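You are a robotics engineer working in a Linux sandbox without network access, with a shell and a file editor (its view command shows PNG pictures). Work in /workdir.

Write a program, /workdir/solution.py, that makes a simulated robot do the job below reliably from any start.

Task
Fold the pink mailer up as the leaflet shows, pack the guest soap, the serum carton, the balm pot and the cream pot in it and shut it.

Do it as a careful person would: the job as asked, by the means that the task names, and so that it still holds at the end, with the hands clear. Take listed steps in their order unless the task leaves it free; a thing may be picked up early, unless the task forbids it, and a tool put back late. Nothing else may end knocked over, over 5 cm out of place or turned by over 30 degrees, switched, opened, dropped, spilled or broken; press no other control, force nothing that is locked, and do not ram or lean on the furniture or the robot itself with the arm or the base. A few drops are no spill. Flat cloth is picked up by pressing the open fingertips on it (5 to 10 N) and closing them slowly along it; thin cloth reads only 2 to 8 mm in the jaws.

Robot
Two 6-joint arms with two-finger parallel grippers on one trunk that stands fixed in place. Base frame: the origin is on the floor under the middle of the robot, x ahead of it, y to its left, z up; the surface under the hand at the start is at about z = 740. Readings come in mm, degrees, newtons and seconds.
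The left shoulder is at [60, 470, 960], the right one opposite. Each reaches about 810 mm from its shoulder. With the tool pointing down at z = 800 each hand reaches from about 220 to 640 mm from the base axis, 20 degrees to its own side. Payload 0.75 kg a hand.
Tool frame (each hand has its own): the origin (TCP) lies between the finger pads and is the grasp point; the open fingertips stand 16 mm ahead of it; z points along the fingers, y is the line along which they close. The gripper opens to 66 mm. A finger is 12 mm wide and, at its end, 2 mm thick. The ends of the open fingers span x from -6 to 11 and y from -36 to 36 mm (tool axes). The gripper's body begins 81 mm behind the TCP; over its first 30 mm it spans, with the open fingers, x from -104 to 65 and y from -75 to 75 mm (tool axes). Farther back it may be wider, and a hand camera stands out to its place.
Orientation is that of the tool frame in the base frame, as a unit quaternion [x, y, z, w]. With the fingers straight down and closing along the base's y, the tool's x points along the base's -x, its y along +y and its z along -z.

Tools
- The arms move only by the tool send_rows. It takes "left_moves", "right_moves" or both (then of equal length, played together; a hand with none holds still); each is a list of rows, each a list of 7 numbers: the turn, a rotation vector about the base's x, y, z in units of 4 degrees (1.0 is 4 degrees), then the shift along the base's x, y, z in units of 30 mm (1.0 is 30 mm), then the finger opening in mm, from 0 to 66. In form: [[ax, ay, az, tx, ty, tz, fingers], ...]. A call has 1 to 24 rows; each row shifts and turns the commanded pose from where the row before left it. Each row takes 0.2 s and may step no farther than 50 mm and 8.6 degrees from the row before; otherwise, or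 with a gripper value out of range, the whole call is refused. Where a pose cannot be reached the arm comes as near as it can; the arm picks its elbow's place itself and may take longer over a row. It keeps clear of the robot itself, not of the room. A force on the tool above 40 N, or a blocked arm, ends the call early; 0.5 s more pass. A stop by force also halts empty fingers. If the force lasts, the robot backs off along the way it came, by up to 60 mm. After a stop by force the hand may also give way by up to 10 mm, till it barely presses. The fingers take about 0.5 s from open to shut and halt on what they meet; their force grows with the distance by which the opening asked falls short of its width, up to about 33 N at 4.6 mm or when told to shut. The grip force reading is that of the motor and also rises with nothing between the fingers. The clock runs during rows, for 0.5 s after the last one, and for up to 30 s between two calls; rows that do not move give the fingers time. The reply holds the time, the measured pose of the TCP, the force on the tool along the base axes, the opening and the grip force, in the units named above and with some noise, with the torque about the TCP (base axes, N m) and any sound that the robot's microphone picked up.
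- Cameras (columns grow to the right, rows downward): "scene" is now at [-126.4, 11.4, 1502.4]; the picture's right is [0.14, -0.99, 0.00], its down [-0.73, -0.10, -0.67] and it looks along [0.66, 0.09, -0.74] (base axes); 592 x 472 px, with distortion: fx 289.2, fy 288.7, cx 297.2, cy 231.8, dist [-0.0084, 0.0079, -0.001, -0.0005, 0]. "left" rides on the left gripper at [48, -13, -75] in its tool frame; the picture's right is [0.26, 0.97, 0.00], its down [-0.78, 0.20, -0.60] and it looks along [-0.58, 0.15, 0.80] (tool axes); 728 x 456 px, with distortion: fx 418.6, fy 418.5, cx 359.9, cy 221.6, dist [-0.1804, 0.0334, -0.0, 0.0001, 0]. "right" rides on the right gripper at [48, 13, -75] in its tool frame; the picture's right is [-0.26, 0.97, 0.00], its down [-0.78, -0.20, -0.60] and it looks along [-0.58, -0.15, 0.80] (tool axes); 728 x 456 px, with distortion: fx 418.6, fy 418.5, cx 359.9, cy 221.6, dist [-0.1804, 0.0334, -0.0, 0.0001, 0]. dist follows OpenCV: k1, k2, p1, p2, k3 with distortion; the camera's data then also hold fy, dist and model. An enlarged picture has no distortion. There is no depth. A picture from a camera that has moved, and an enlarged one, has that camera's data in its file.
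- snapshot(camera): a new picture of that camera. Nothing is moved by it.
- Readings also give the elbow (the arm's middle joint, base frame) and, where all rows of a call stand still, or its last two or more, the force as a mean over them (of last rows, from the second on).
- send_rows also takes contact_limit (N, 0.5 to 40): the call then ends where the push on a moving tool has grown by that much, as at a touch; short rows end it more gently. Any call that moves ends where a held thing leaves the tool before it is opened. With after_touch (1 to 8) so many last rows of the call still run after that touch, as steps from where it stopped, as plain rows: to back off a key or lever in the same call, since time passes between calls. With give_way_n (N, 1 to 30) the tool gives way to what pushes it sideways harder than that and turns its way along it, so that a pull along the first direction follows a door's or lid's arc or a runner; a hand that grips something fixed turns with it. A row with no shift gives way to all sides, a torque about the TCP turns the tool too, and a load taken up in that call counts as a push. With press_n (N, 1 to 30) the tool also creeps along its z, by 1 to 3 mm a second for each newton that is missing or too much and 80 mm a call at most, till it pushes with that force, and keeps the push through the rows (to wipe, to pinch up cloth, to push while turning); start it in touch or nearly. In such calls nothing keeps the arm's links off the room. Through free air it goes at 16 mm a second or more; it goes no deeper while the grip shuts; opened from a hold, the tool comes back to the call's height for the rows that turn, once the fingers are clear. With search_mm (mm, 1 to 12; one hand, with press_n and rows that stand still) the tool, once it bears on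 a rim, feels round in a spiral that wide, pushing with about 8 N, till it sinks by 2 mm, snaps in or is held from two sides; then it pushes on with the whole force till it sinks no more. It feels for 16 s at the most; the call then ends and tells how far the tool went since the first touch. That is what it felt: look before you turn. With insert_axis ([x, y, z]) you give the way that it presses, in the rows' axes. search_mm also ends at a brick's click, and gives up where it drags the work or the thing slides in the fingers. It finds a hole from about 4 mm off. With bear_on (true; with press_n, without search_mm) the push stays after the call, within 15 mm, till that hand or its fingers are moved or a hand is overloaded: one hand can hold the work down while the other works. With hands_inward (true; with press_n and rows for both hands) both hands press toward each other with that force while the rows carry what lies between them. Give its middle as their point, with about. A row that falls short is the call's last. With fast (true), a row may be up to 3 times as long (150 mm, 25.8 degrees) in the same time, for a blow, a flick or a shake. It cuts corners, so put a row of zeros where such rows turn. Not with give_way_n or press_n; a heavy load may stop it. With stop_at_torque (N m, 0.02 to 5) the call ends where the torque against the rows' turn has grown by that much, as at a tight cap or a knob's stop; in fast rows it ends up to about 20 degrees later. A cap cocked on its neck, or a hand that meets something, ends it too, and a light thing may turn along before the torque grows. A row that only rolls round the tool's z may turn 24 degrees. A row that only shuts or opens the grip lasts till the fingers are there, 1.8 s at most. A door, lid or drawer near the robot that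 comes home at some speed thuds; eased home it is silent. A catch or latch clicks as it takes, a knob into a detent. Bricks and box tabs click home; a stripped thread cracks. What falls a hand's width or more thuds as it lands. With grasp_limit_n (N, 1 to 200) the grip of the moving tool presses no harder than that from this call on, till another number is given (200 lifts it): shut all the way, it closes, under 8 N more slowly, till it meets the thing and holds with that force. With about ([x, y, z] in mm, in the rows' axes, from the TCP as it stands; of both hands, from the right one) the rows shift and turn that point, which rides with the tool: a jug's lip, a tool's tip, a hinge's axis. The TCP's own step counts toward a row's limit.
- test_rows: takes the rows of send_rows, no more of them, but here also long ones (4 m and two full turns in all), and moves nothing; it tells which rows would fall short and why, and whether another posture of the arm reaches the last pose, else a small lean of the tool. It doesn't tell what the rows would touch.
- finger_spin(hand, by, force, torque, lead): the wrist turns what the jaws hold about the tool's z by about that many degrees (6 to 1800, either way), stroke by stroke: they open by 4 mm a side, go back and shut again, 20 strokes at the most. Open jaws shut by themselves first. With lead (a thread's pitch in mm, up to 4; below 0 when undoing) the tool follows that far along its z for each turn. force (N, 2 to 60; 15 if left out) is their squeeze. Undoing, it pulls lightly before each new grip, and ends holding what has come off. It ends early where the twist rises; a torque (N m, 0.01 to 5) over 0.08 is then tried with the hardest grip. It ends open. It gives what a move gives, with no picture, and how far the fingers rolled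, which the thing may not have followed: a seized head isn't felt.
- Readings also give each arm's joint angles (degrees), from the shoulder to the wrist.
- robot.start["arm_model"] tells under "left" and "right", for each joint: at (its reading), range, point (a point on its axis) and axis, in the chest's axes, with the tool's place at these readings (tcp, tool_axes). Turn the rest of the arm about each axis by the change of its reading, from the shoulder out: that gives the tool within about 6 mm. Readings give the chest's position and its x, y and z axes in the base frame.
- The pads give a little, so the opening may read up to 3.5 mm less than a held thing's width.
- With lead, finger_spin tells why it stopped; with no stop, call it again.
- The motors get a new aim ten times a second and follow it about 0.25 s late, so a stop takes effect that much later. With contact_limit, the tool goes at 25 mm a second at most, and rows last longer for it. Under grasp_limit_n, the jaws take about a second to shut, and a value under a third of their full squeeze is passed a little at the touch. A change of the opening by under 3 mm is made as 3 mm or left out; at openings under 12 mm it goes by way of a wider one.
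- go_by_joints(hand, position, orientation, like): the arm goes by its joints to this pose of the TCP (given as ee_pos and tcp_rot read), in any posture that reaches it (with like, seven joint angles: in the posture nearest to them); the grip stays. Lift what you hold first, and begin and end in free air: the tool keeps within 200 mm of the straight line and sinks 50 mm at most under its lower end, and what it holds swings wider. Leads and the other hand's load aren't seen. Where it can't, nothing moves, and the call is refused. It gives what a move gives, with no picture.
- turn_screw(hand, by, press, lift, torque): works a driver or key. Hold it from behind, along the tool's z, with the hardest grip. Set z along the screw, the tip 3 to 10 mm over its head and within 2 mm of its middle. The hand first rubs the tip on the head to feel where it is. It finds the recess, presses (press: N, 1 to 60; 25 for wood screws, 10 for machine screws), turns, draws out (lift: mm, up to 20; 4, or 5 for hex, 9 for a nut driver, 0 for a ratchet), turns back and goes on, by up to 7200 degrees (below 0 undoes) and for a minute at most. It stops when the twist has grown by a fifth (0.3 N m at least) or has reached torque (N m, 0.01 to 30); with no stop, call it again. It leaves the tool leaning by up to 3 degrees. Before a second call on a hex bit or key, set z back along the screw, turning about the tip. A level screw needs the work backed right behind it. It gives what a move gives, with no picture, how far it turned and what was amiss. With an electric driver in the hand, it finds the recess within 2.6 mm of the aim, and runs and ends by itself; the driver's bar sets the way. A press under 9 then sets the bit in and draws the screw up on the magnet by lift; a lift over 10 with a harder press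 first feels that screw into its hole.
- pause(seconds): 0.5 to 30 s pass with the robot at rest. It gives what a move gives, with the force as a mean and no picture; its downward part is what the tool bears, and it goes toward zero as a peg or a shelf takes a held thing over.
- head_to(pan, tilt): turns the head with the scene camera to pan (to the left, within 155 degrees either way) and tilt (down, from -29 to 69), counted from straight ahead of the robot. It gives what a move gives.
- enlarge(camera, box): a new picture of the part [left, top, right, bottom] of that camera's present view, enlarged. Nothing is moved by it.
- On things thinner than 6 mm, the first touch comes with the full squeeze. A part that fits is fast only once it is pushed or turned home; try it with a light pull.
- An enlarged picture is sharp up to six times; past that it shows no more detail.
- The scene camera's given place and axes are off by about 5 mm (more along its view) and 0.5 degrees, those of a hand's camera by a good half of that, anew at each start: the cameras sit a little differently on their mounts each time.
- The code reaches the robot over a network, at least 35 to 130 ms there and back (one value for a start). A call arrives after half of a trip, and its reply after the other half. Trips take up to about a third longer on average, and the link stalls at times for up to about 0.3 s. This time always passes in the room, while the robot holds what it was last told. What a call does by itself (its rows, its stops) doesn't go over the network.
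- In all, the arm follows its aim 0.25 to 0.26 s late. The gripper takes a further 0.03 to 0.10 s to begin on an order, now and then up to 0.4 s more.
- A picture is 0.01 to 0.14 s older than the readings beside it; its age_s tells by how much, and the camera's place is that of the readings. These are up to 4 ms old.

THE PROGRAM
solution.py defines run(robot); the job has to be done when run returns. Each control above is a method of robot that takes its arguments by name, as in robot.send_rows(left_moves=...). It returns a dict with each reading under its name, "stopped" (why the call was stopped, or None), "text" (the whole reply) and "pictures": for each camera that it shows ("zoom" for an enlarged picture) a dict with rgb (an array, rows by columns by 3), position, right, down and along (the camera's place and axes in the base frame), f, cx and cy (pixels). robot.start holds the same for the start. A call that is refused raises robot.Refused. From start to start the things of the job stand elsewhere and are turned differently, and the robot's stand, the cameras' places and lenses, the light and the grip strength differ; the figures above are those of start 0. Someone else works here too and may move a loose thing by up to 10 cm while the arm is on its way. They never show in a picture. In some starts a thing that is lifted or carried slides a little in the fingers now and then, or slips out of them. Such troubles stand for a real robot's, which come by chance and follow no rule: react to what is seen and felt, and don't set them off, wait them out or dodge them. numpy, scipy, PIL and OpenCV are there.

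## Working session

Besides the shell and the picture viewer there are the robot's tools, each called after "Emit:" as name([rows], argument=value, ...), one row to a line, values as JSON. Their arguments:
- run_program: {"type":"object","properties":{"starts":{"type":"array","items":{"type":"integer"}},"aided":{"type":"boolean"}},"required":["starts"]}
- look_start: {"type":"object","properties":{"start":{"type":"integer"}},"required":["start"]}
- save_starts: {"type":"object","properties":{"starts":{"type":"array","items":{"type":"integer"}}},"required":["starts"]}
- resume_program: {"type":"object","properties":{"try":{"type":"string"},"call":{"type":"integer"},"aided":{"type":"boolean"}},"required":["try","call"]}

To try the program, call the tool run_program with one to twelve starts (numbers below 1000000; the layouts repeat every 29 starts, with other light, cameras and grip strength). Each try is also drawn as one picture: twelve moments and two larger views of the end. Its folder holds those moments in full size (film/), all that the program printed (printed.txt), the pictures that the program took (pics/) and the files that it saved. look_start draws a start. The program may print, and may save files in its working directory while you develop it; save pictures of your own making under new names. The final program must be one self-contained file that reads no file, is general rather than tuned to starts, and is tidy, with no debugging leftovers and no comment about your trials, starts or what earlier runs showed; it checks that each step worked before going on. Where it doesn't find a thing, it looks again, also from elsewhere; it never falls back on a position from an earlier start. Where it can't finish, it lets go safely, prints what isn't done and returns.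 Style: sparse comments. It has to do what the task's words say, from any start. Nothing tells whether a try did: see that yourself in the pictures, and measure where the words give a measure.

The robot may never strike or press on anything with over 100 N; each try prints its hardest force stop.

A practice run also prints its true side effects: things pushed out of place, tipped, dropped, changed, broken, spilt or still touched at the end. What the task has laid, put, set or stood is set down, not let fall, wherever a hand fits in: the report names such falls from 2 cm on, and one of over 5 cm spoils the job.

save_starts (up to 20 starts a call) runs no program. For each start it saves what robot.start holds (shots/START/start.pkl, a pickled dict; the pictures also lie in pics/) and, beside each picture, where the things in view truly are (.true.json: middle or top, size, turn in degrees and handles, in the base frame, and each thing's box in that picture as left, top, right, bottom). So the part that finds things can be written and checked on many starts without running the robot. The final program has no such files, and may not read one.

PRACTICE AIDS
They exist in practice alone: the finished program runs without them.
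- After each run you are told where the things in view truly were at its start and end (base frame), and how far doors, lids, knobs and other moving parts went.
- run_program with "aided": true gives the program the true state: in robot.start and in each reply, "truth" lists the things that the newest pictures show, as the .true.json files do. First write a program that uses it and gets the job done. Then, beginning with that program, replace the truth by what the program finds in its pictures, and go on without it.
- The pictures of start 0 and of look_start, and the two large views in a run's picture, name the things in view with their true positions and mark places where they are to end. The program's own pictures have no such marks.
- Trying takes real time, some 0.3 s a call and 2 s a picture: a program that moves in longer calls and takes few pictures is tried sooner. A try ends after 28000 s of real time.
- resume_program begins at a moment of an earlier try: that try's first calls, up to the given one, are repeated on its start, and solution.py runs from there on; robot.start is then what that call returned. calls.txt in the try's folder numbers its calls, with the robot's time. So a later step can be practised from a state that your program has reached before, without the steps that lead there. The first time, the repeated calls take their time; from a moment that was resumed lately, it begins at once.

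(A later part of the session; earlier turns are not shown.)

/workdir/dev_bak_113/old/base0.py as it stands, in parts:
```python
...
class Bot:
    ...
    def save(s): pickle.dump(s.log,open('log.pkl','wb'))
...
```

View /workdir/tmp/end_pack.png

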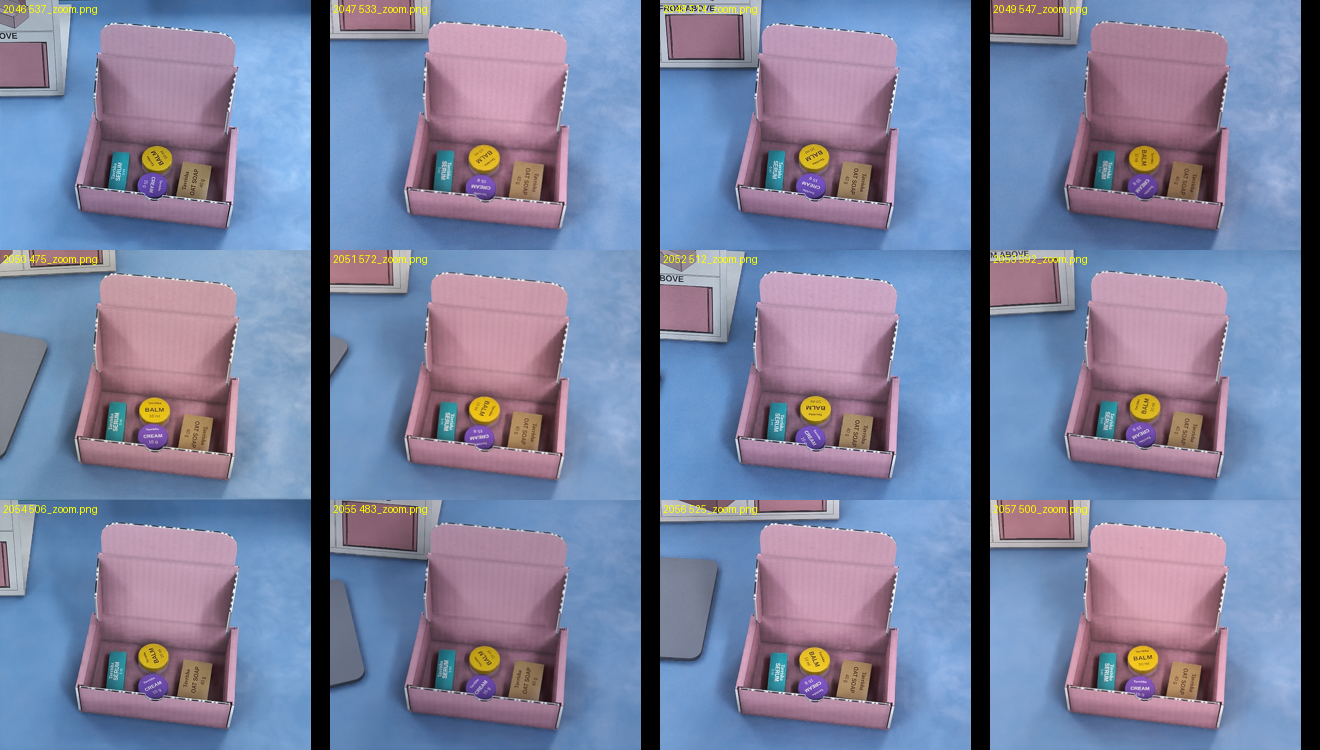

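View /workdir/tmp/end_zoom.png

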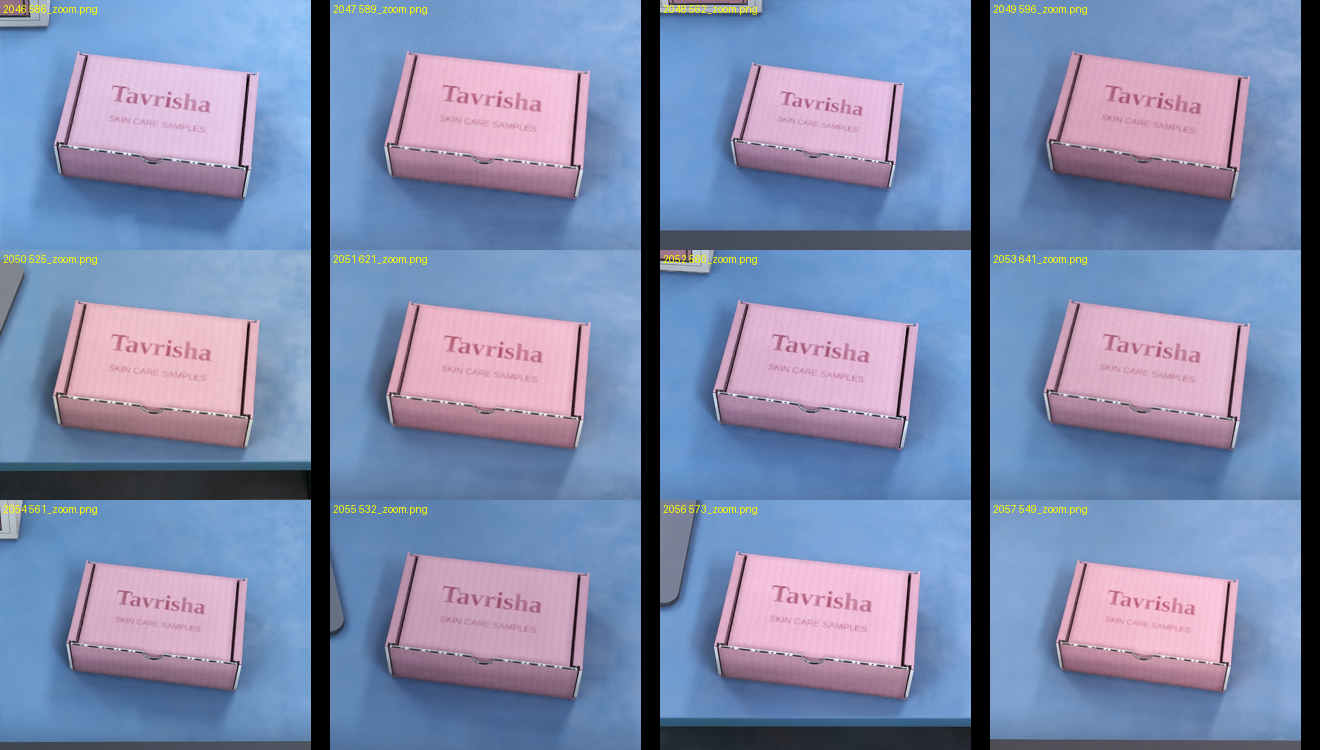

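View /workdir/tmp/end_right.png

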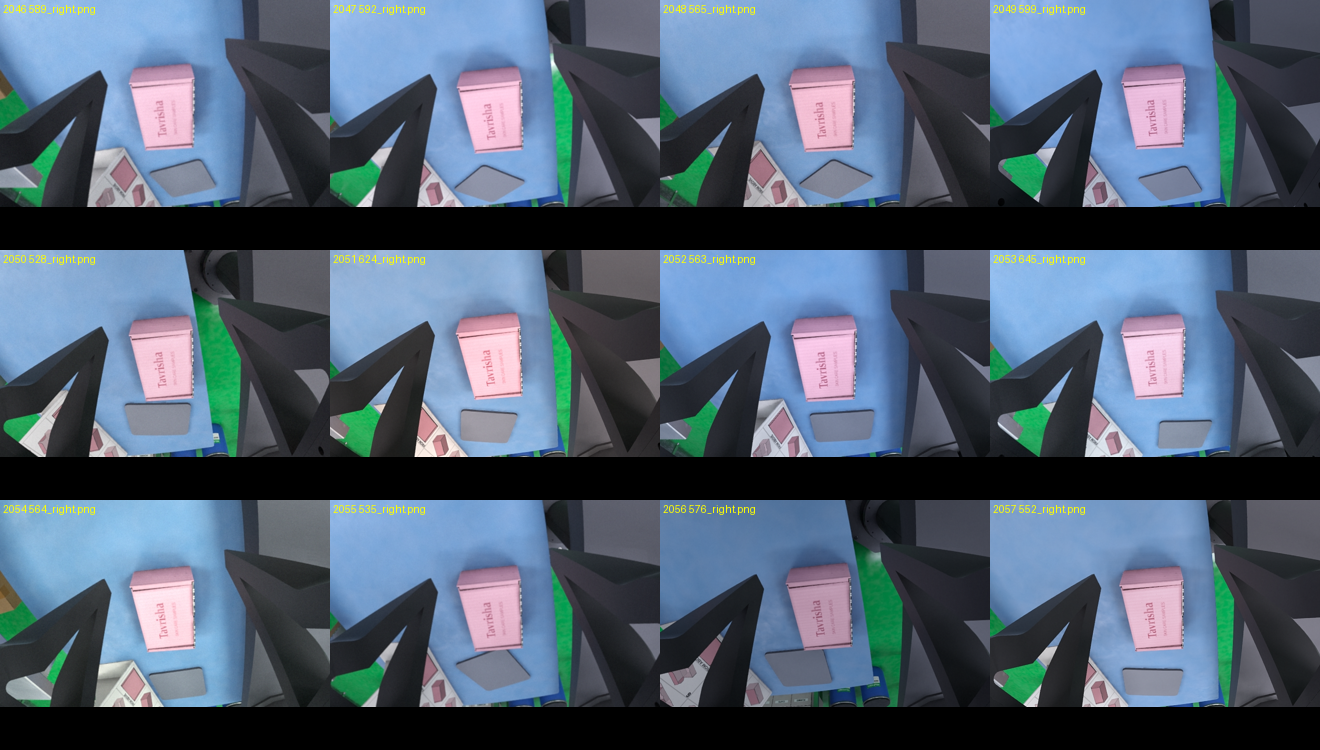

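```bash
cd /workdir; python3 - <<'E'
import glob,os
from PIL import Image,ImageDraw
M=Image.new('RGB',(4*364,4*228))
k=0
for s in (2047,2053):
    fs=[f for f in sorted(glob.glob(f'runs/113_start{s}/pics/*left.png')) if int(os.path.basename(f)[:3])>380]
    for i,f in enumerate(fs):
        im=Image.open(f).convert('RGB').resize((364,228)); ImageDraw.Draw(im).text((3,3),f'{s} '+os.path.basename(f),fill=(255,255,0))
        M.paste(im,(((k+i)%4)*364,((k+i)//4)*228))
    k+=8
M.save('tmp/extra113.png')
E
for s in 2047 2053; do echo == $s; grep -n -i "stop\|left the\|slip\|thud" runs/113_start$s/calls.txt | head -10 | cut -c1-250; done; head -3 runs/113_start2047/calls.txt | cut -c1-250; grep -il "stop\|thud" runs/113_start*/calls.txt
```

```text
== 2047
== 2053
1 1.2 s go_by_joints
2 3.2 s go_by_joints
3 4.4 s head_to
```

View /workdir/tmp/extra113.png

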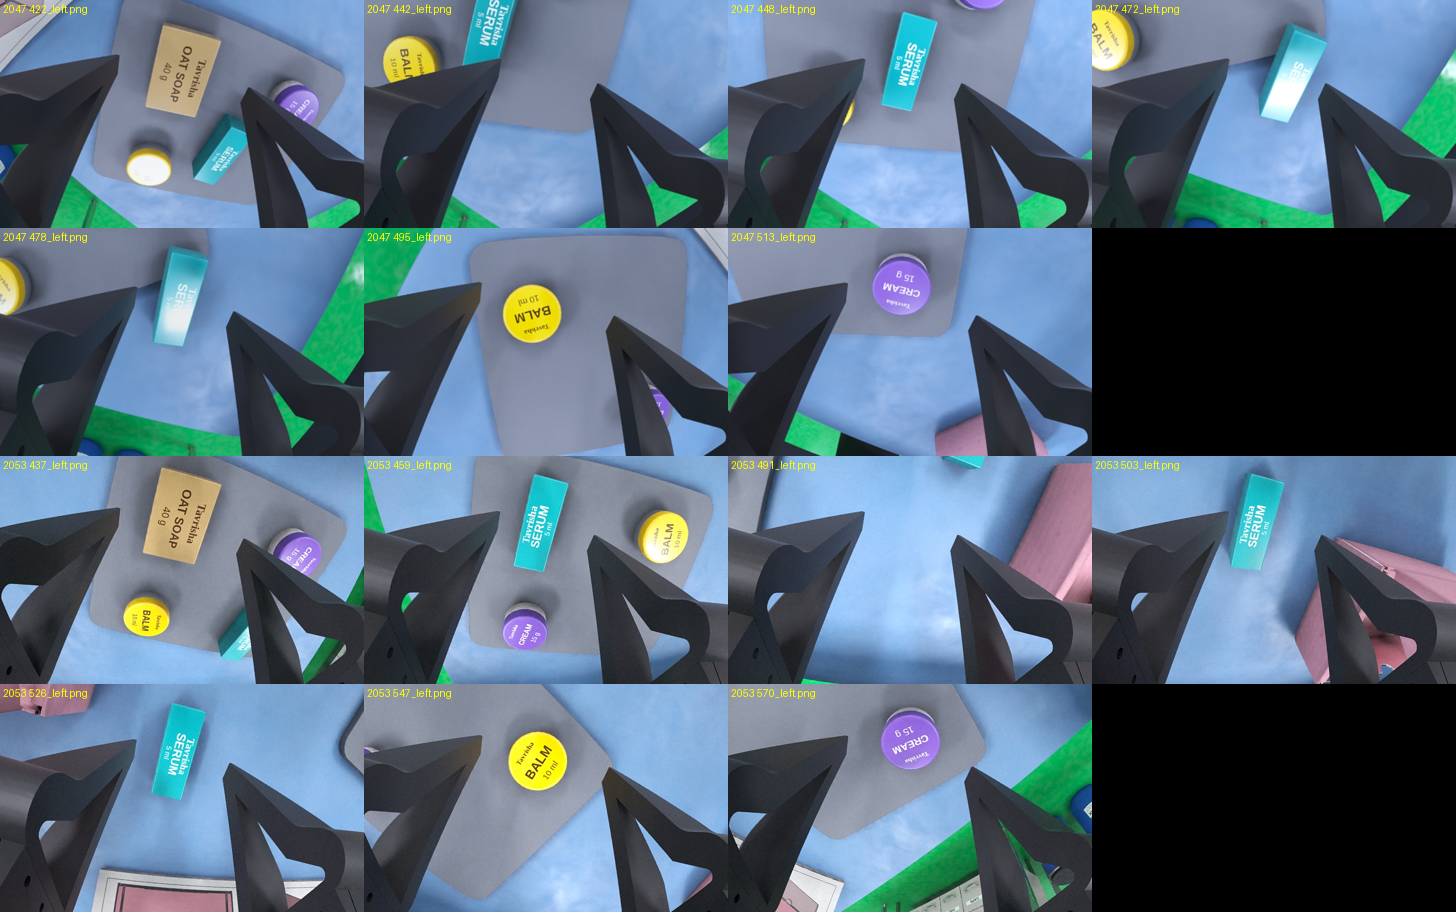

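```bash
cd /workdir; for s in 2047 2053; do echo == $s; ls runs/113_start$s; n=$(grep -n snapshot runs/113_start$s/calls.txt | awk -F: '$1>330{print $1}' | tr '\n' ' '); echo snapshots at $n; done; sed -n 400,445p runs/113_start2047/calls.txt | awk '{printf "%s:%s:%s ",$1,$2,$4}'; echo; echo; sed -n 415,490p runs/113_start2053/calls.txt | awk '{printf "%s:%s:%s ",$1,$2,$4}'; echo; grep -n "laden" solution.py; sed -n '/    def play/,/    def go/p' solution.py; cmp solution.py tmp/solution_113.py && echo same
```

```text
== 2047
calls.txt
film
film.png
pics
printed.txt
solution.py
snapshots at 374 393 398 422 427 444 461 522 537
== 2053
calls.txt
film
film.png
pics
printed.txt
solution.py
snapshots at 388 409 440 451 474 494 516 572 588
400:786.0:send_rows 401:787.5:send_rows 402:790.2:send_rows 403:791.6:send_rows 404:793.3:send_rows 405:795.5:send_rows 406:797.5:send_rows 407:798.4:send_rows 408:799.4:send_rows 409:802.7:send_rows 410:803.5:send_rows 411:804.4:go_by_joints 412:805.5:send_rows 413:806.3:send_rows 414:807.4:go_by_joints 415:807.5:enlarge 416:808.6:send_rows 417:808.8:enlarge 418:809.0:enlarge 419:813.5:send_rows 420:814.7:send_rows 421:815.8:send_rows 422:815.9:snapshot 423:816.9:send_rows 424:818.0:send_rows 425:819.1:send_rows 426:820.4:send_rows 427:820.5:snapshot 428:821.8:send_rows 429:823.2:send_rows 430:825.9:send_rows 431:827.4:send_rows 432:828.4:send_rows 433:834.0:send_rows 434:837.6:send_rows 435:839.6:send_rows 436:839.8:enlarge 437:842.5:send_rows 438:844.0:send_rows 439:845.7:send_rows 440:846.8:send_rows 441:851.3:send_rows 442:853.4:send_rows 443:855.3:send_rows 444:855.5:snapshot 445:856.6:send_rows 

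415:782.6:send_rows 416:788.1:send_rows 417:793.5:send_rows 418:794.5:send_rows 419:795.9:send_rows 420:796.0:enlarge 421:797.6:send_rows 422:799.7:send_rows 423:800.5:send_rows 424:802.0:send_rows 425:807.4:send_rows 426:809.3:send_rows 427:810.2:send_rows 428:811.1:go_by_joints 429:812.1:send_rows 430:812.9:send_rows 431:813.8:go_by_joints 432:813.9:enlarge 433:814.9:send_rows 434:815.0:enlarge 435:815.2:enlarge 436:821.0:send_rows 437:822.8:send_rows 438:824.4:send_rows 439:825.4:send_rows 440:825.5:snapshot 441:826.4:send_rows 442:827.9:send_rows 443:833.3:send_rows 444:835.1:send_rows 445:835.2:enlarge 446:835.4:enlarge 447:841.2:send_rows 448:843.0:send_rows 449:844.8:send_rows 450:845.9:send_rows 451:846.0:snapshot 452:847.1:send_rows 453:848.1:send_rows 454:849.5:send_rows 455:851.7:send_rows 456:853.1:send_rows 457:853.9:send_rows 458:855.9:send_rows 459:856.7:send_rows 460:857.7:send_rows 461:863.1:send_rows 462:864.9:send_rows 463:865.7:send_rows 464:866.6:go_by_joints 465:867.6:send_rows 466:868.4:send_rows 467:869.3:go_by_joints 468:869.4:enlarge 469:870.5:send_rows 470:870.6:enlarge 471:870.8:enlarge 472:873.9:send_rows 473:875.9:send_rows 474:876.0:snapshot 475:877.1:send_rows 476:878.6:send_rows 477:880.9:send_rows 478:882.3:send_rows 479:884.1:send_rows 480:889.5:send_rows 481:891.3:send_rows 482:892.7:send_rows 483:892.8:enlarge 484:895.5:send_rows 485:896.5:send_rows 486:897.5:send_rows 487:898.5:send_rows 488:899.9:send_rows 489:901.1:send_rows 490:902.1:send_rows 
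241:        self.robot, self.laden, self.clicks = robot, False, 0
280:                if 'held thing' not in trouble or self.laden:
281:                    self.laden &= 'held thing' not in trouble
1558:        return body.laden
1568:        body.laden = 14 < arm.gap < ITEMS[name][1] + 4
1569:        if not body.laden:
1571:        return body.laden
1586:        body.laden = False
1606:        body.laden = False
1629:        carrying = side == 'left' and body.laden and arm.gap > 14
1630:        body.laden &= side != 'left'
    def play(self, tracks, **options):
        """Sends dense poses, one to a row."""
        for s, track in tracks.items():
            q = self.arms[s].target
            for pose in track:
                q = self.arms[s].joints(pose, q + self.arms[s].offset)
        count = max(len(t) for t in tracks.values())
        for first in range(0, count, 24):
            rows, commands = {s: [] for s in tracks}, []
            for i in range(first, min(count, first + 24)):
                for s, t in tracks.items():
                    rows[s].append(self.arms[s].row(t[min(i, len(t) - 1)]))
                commands.append({s: arm.command for s, arm in self.arms.items()})
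            while commands:
                reply = self.call('send_rows', **{s + '_moves': r for s, r in rows.items()}, **options)
                trouble = reply['stopped'] or next((l for l in reply['text'].split('\n') if 'out of reach' in l), None)
                if not trouble:
                    break
                row = re.search(r'row (\d+)', trouble)
                done = min(int(row[1]), len(commands)) if row else len(commands)
                if 'held thing' not in trouble or self.laden:
                    self.laden &= 'held thing' not in trouble
                    for arm in self.arms.values():
                        arm.resync()
                    raise Stopped(trouble)
                for s, command in commands[done - 1].items():
                    self.command(s, *command)
                rows, commands = {s: r[done:] for s, r in rows.items()}, commands[done:]

    def command(self, side, p, R):
        self.call('go_by_joints', hand=side, position=p.tolist(),
                  orientation=Rotation.from_matrix(R).as_quat().tolist())

    def go(self, paths, step=25, turn=6, rest=0, **options):
same
```

```bash
cd /workdir; cmp solution.py runs/113_start2057/solution.py && echo "identical to the tested file"; grep -n "#" solution.py | cut -c1-170; grep -n "^import\|^from" solution.py; grep -n -i "trial\|debug\|start [0-9]\|truth\|\.pkl" solution.py
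```

```text
identical to the tested file
84:# ---------------------------------------------------------------- kinematics
149:# ---------------------------------------------------------------- motion
341:# ---------------------------------------------------------------- the mailer
342:# Its frame: origin under the middle of the base, x along it to the right, y to the back.
407:# ---------------------------------------------------------------- seeing
452:    if len(blue) and np.percentile(blue, 60) > 240:  # overexposed: only red still tells card from mat
714:# ---------------------------------------------------------------- calibration
798:# ---------------------------------------------------------------- the things to pack
801:# name: length, width, height, depth of its coloured part, its colour and the range of its hues
911:# ---------------------------------------------------------------- the job
921:# name: its place in the box, and the hand's lean and turn there
924:# what is worked on: the hand that holds the mailer down meanwhile, where, and its axes
1332:        def rolling(a):  # close to the top at first, or only the inner crease would bend
1352:        else:  # it has been rolled before
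1466:        self.angles.update(lid=45.0, tuck=52.0)  # should it spring up again
1566:            self.tilts[name] = 0, 90  # a pot that slips may land on its side
1608:        if arm.miss()[2] > 4.5:  # it has met a neighbour
1777:            self.expect({outer: 44}, top, inner, 'front', 'back')  # unless the tabs hold it upright
6:import re
7:from collections import Counter
8:from contextlib import suppress
9:from itertools import product
11:import numpy as np
12:import cv2
13:from scipy.optimize import least_squares
14:from scipy.spatial.transform import Rotation
617:        trials = np.tile(self.x, (100, 1))
619:        trials[:, i] = np.linspace(low, high, 100)
620:        scores = np.array([self.score(x, 3) for x in trials]) - np.abs(trials[:, i] - self.x[i]) / 12
623:        self.x[i] = self.guess[i] = trials[scores.argmax(), i]
```

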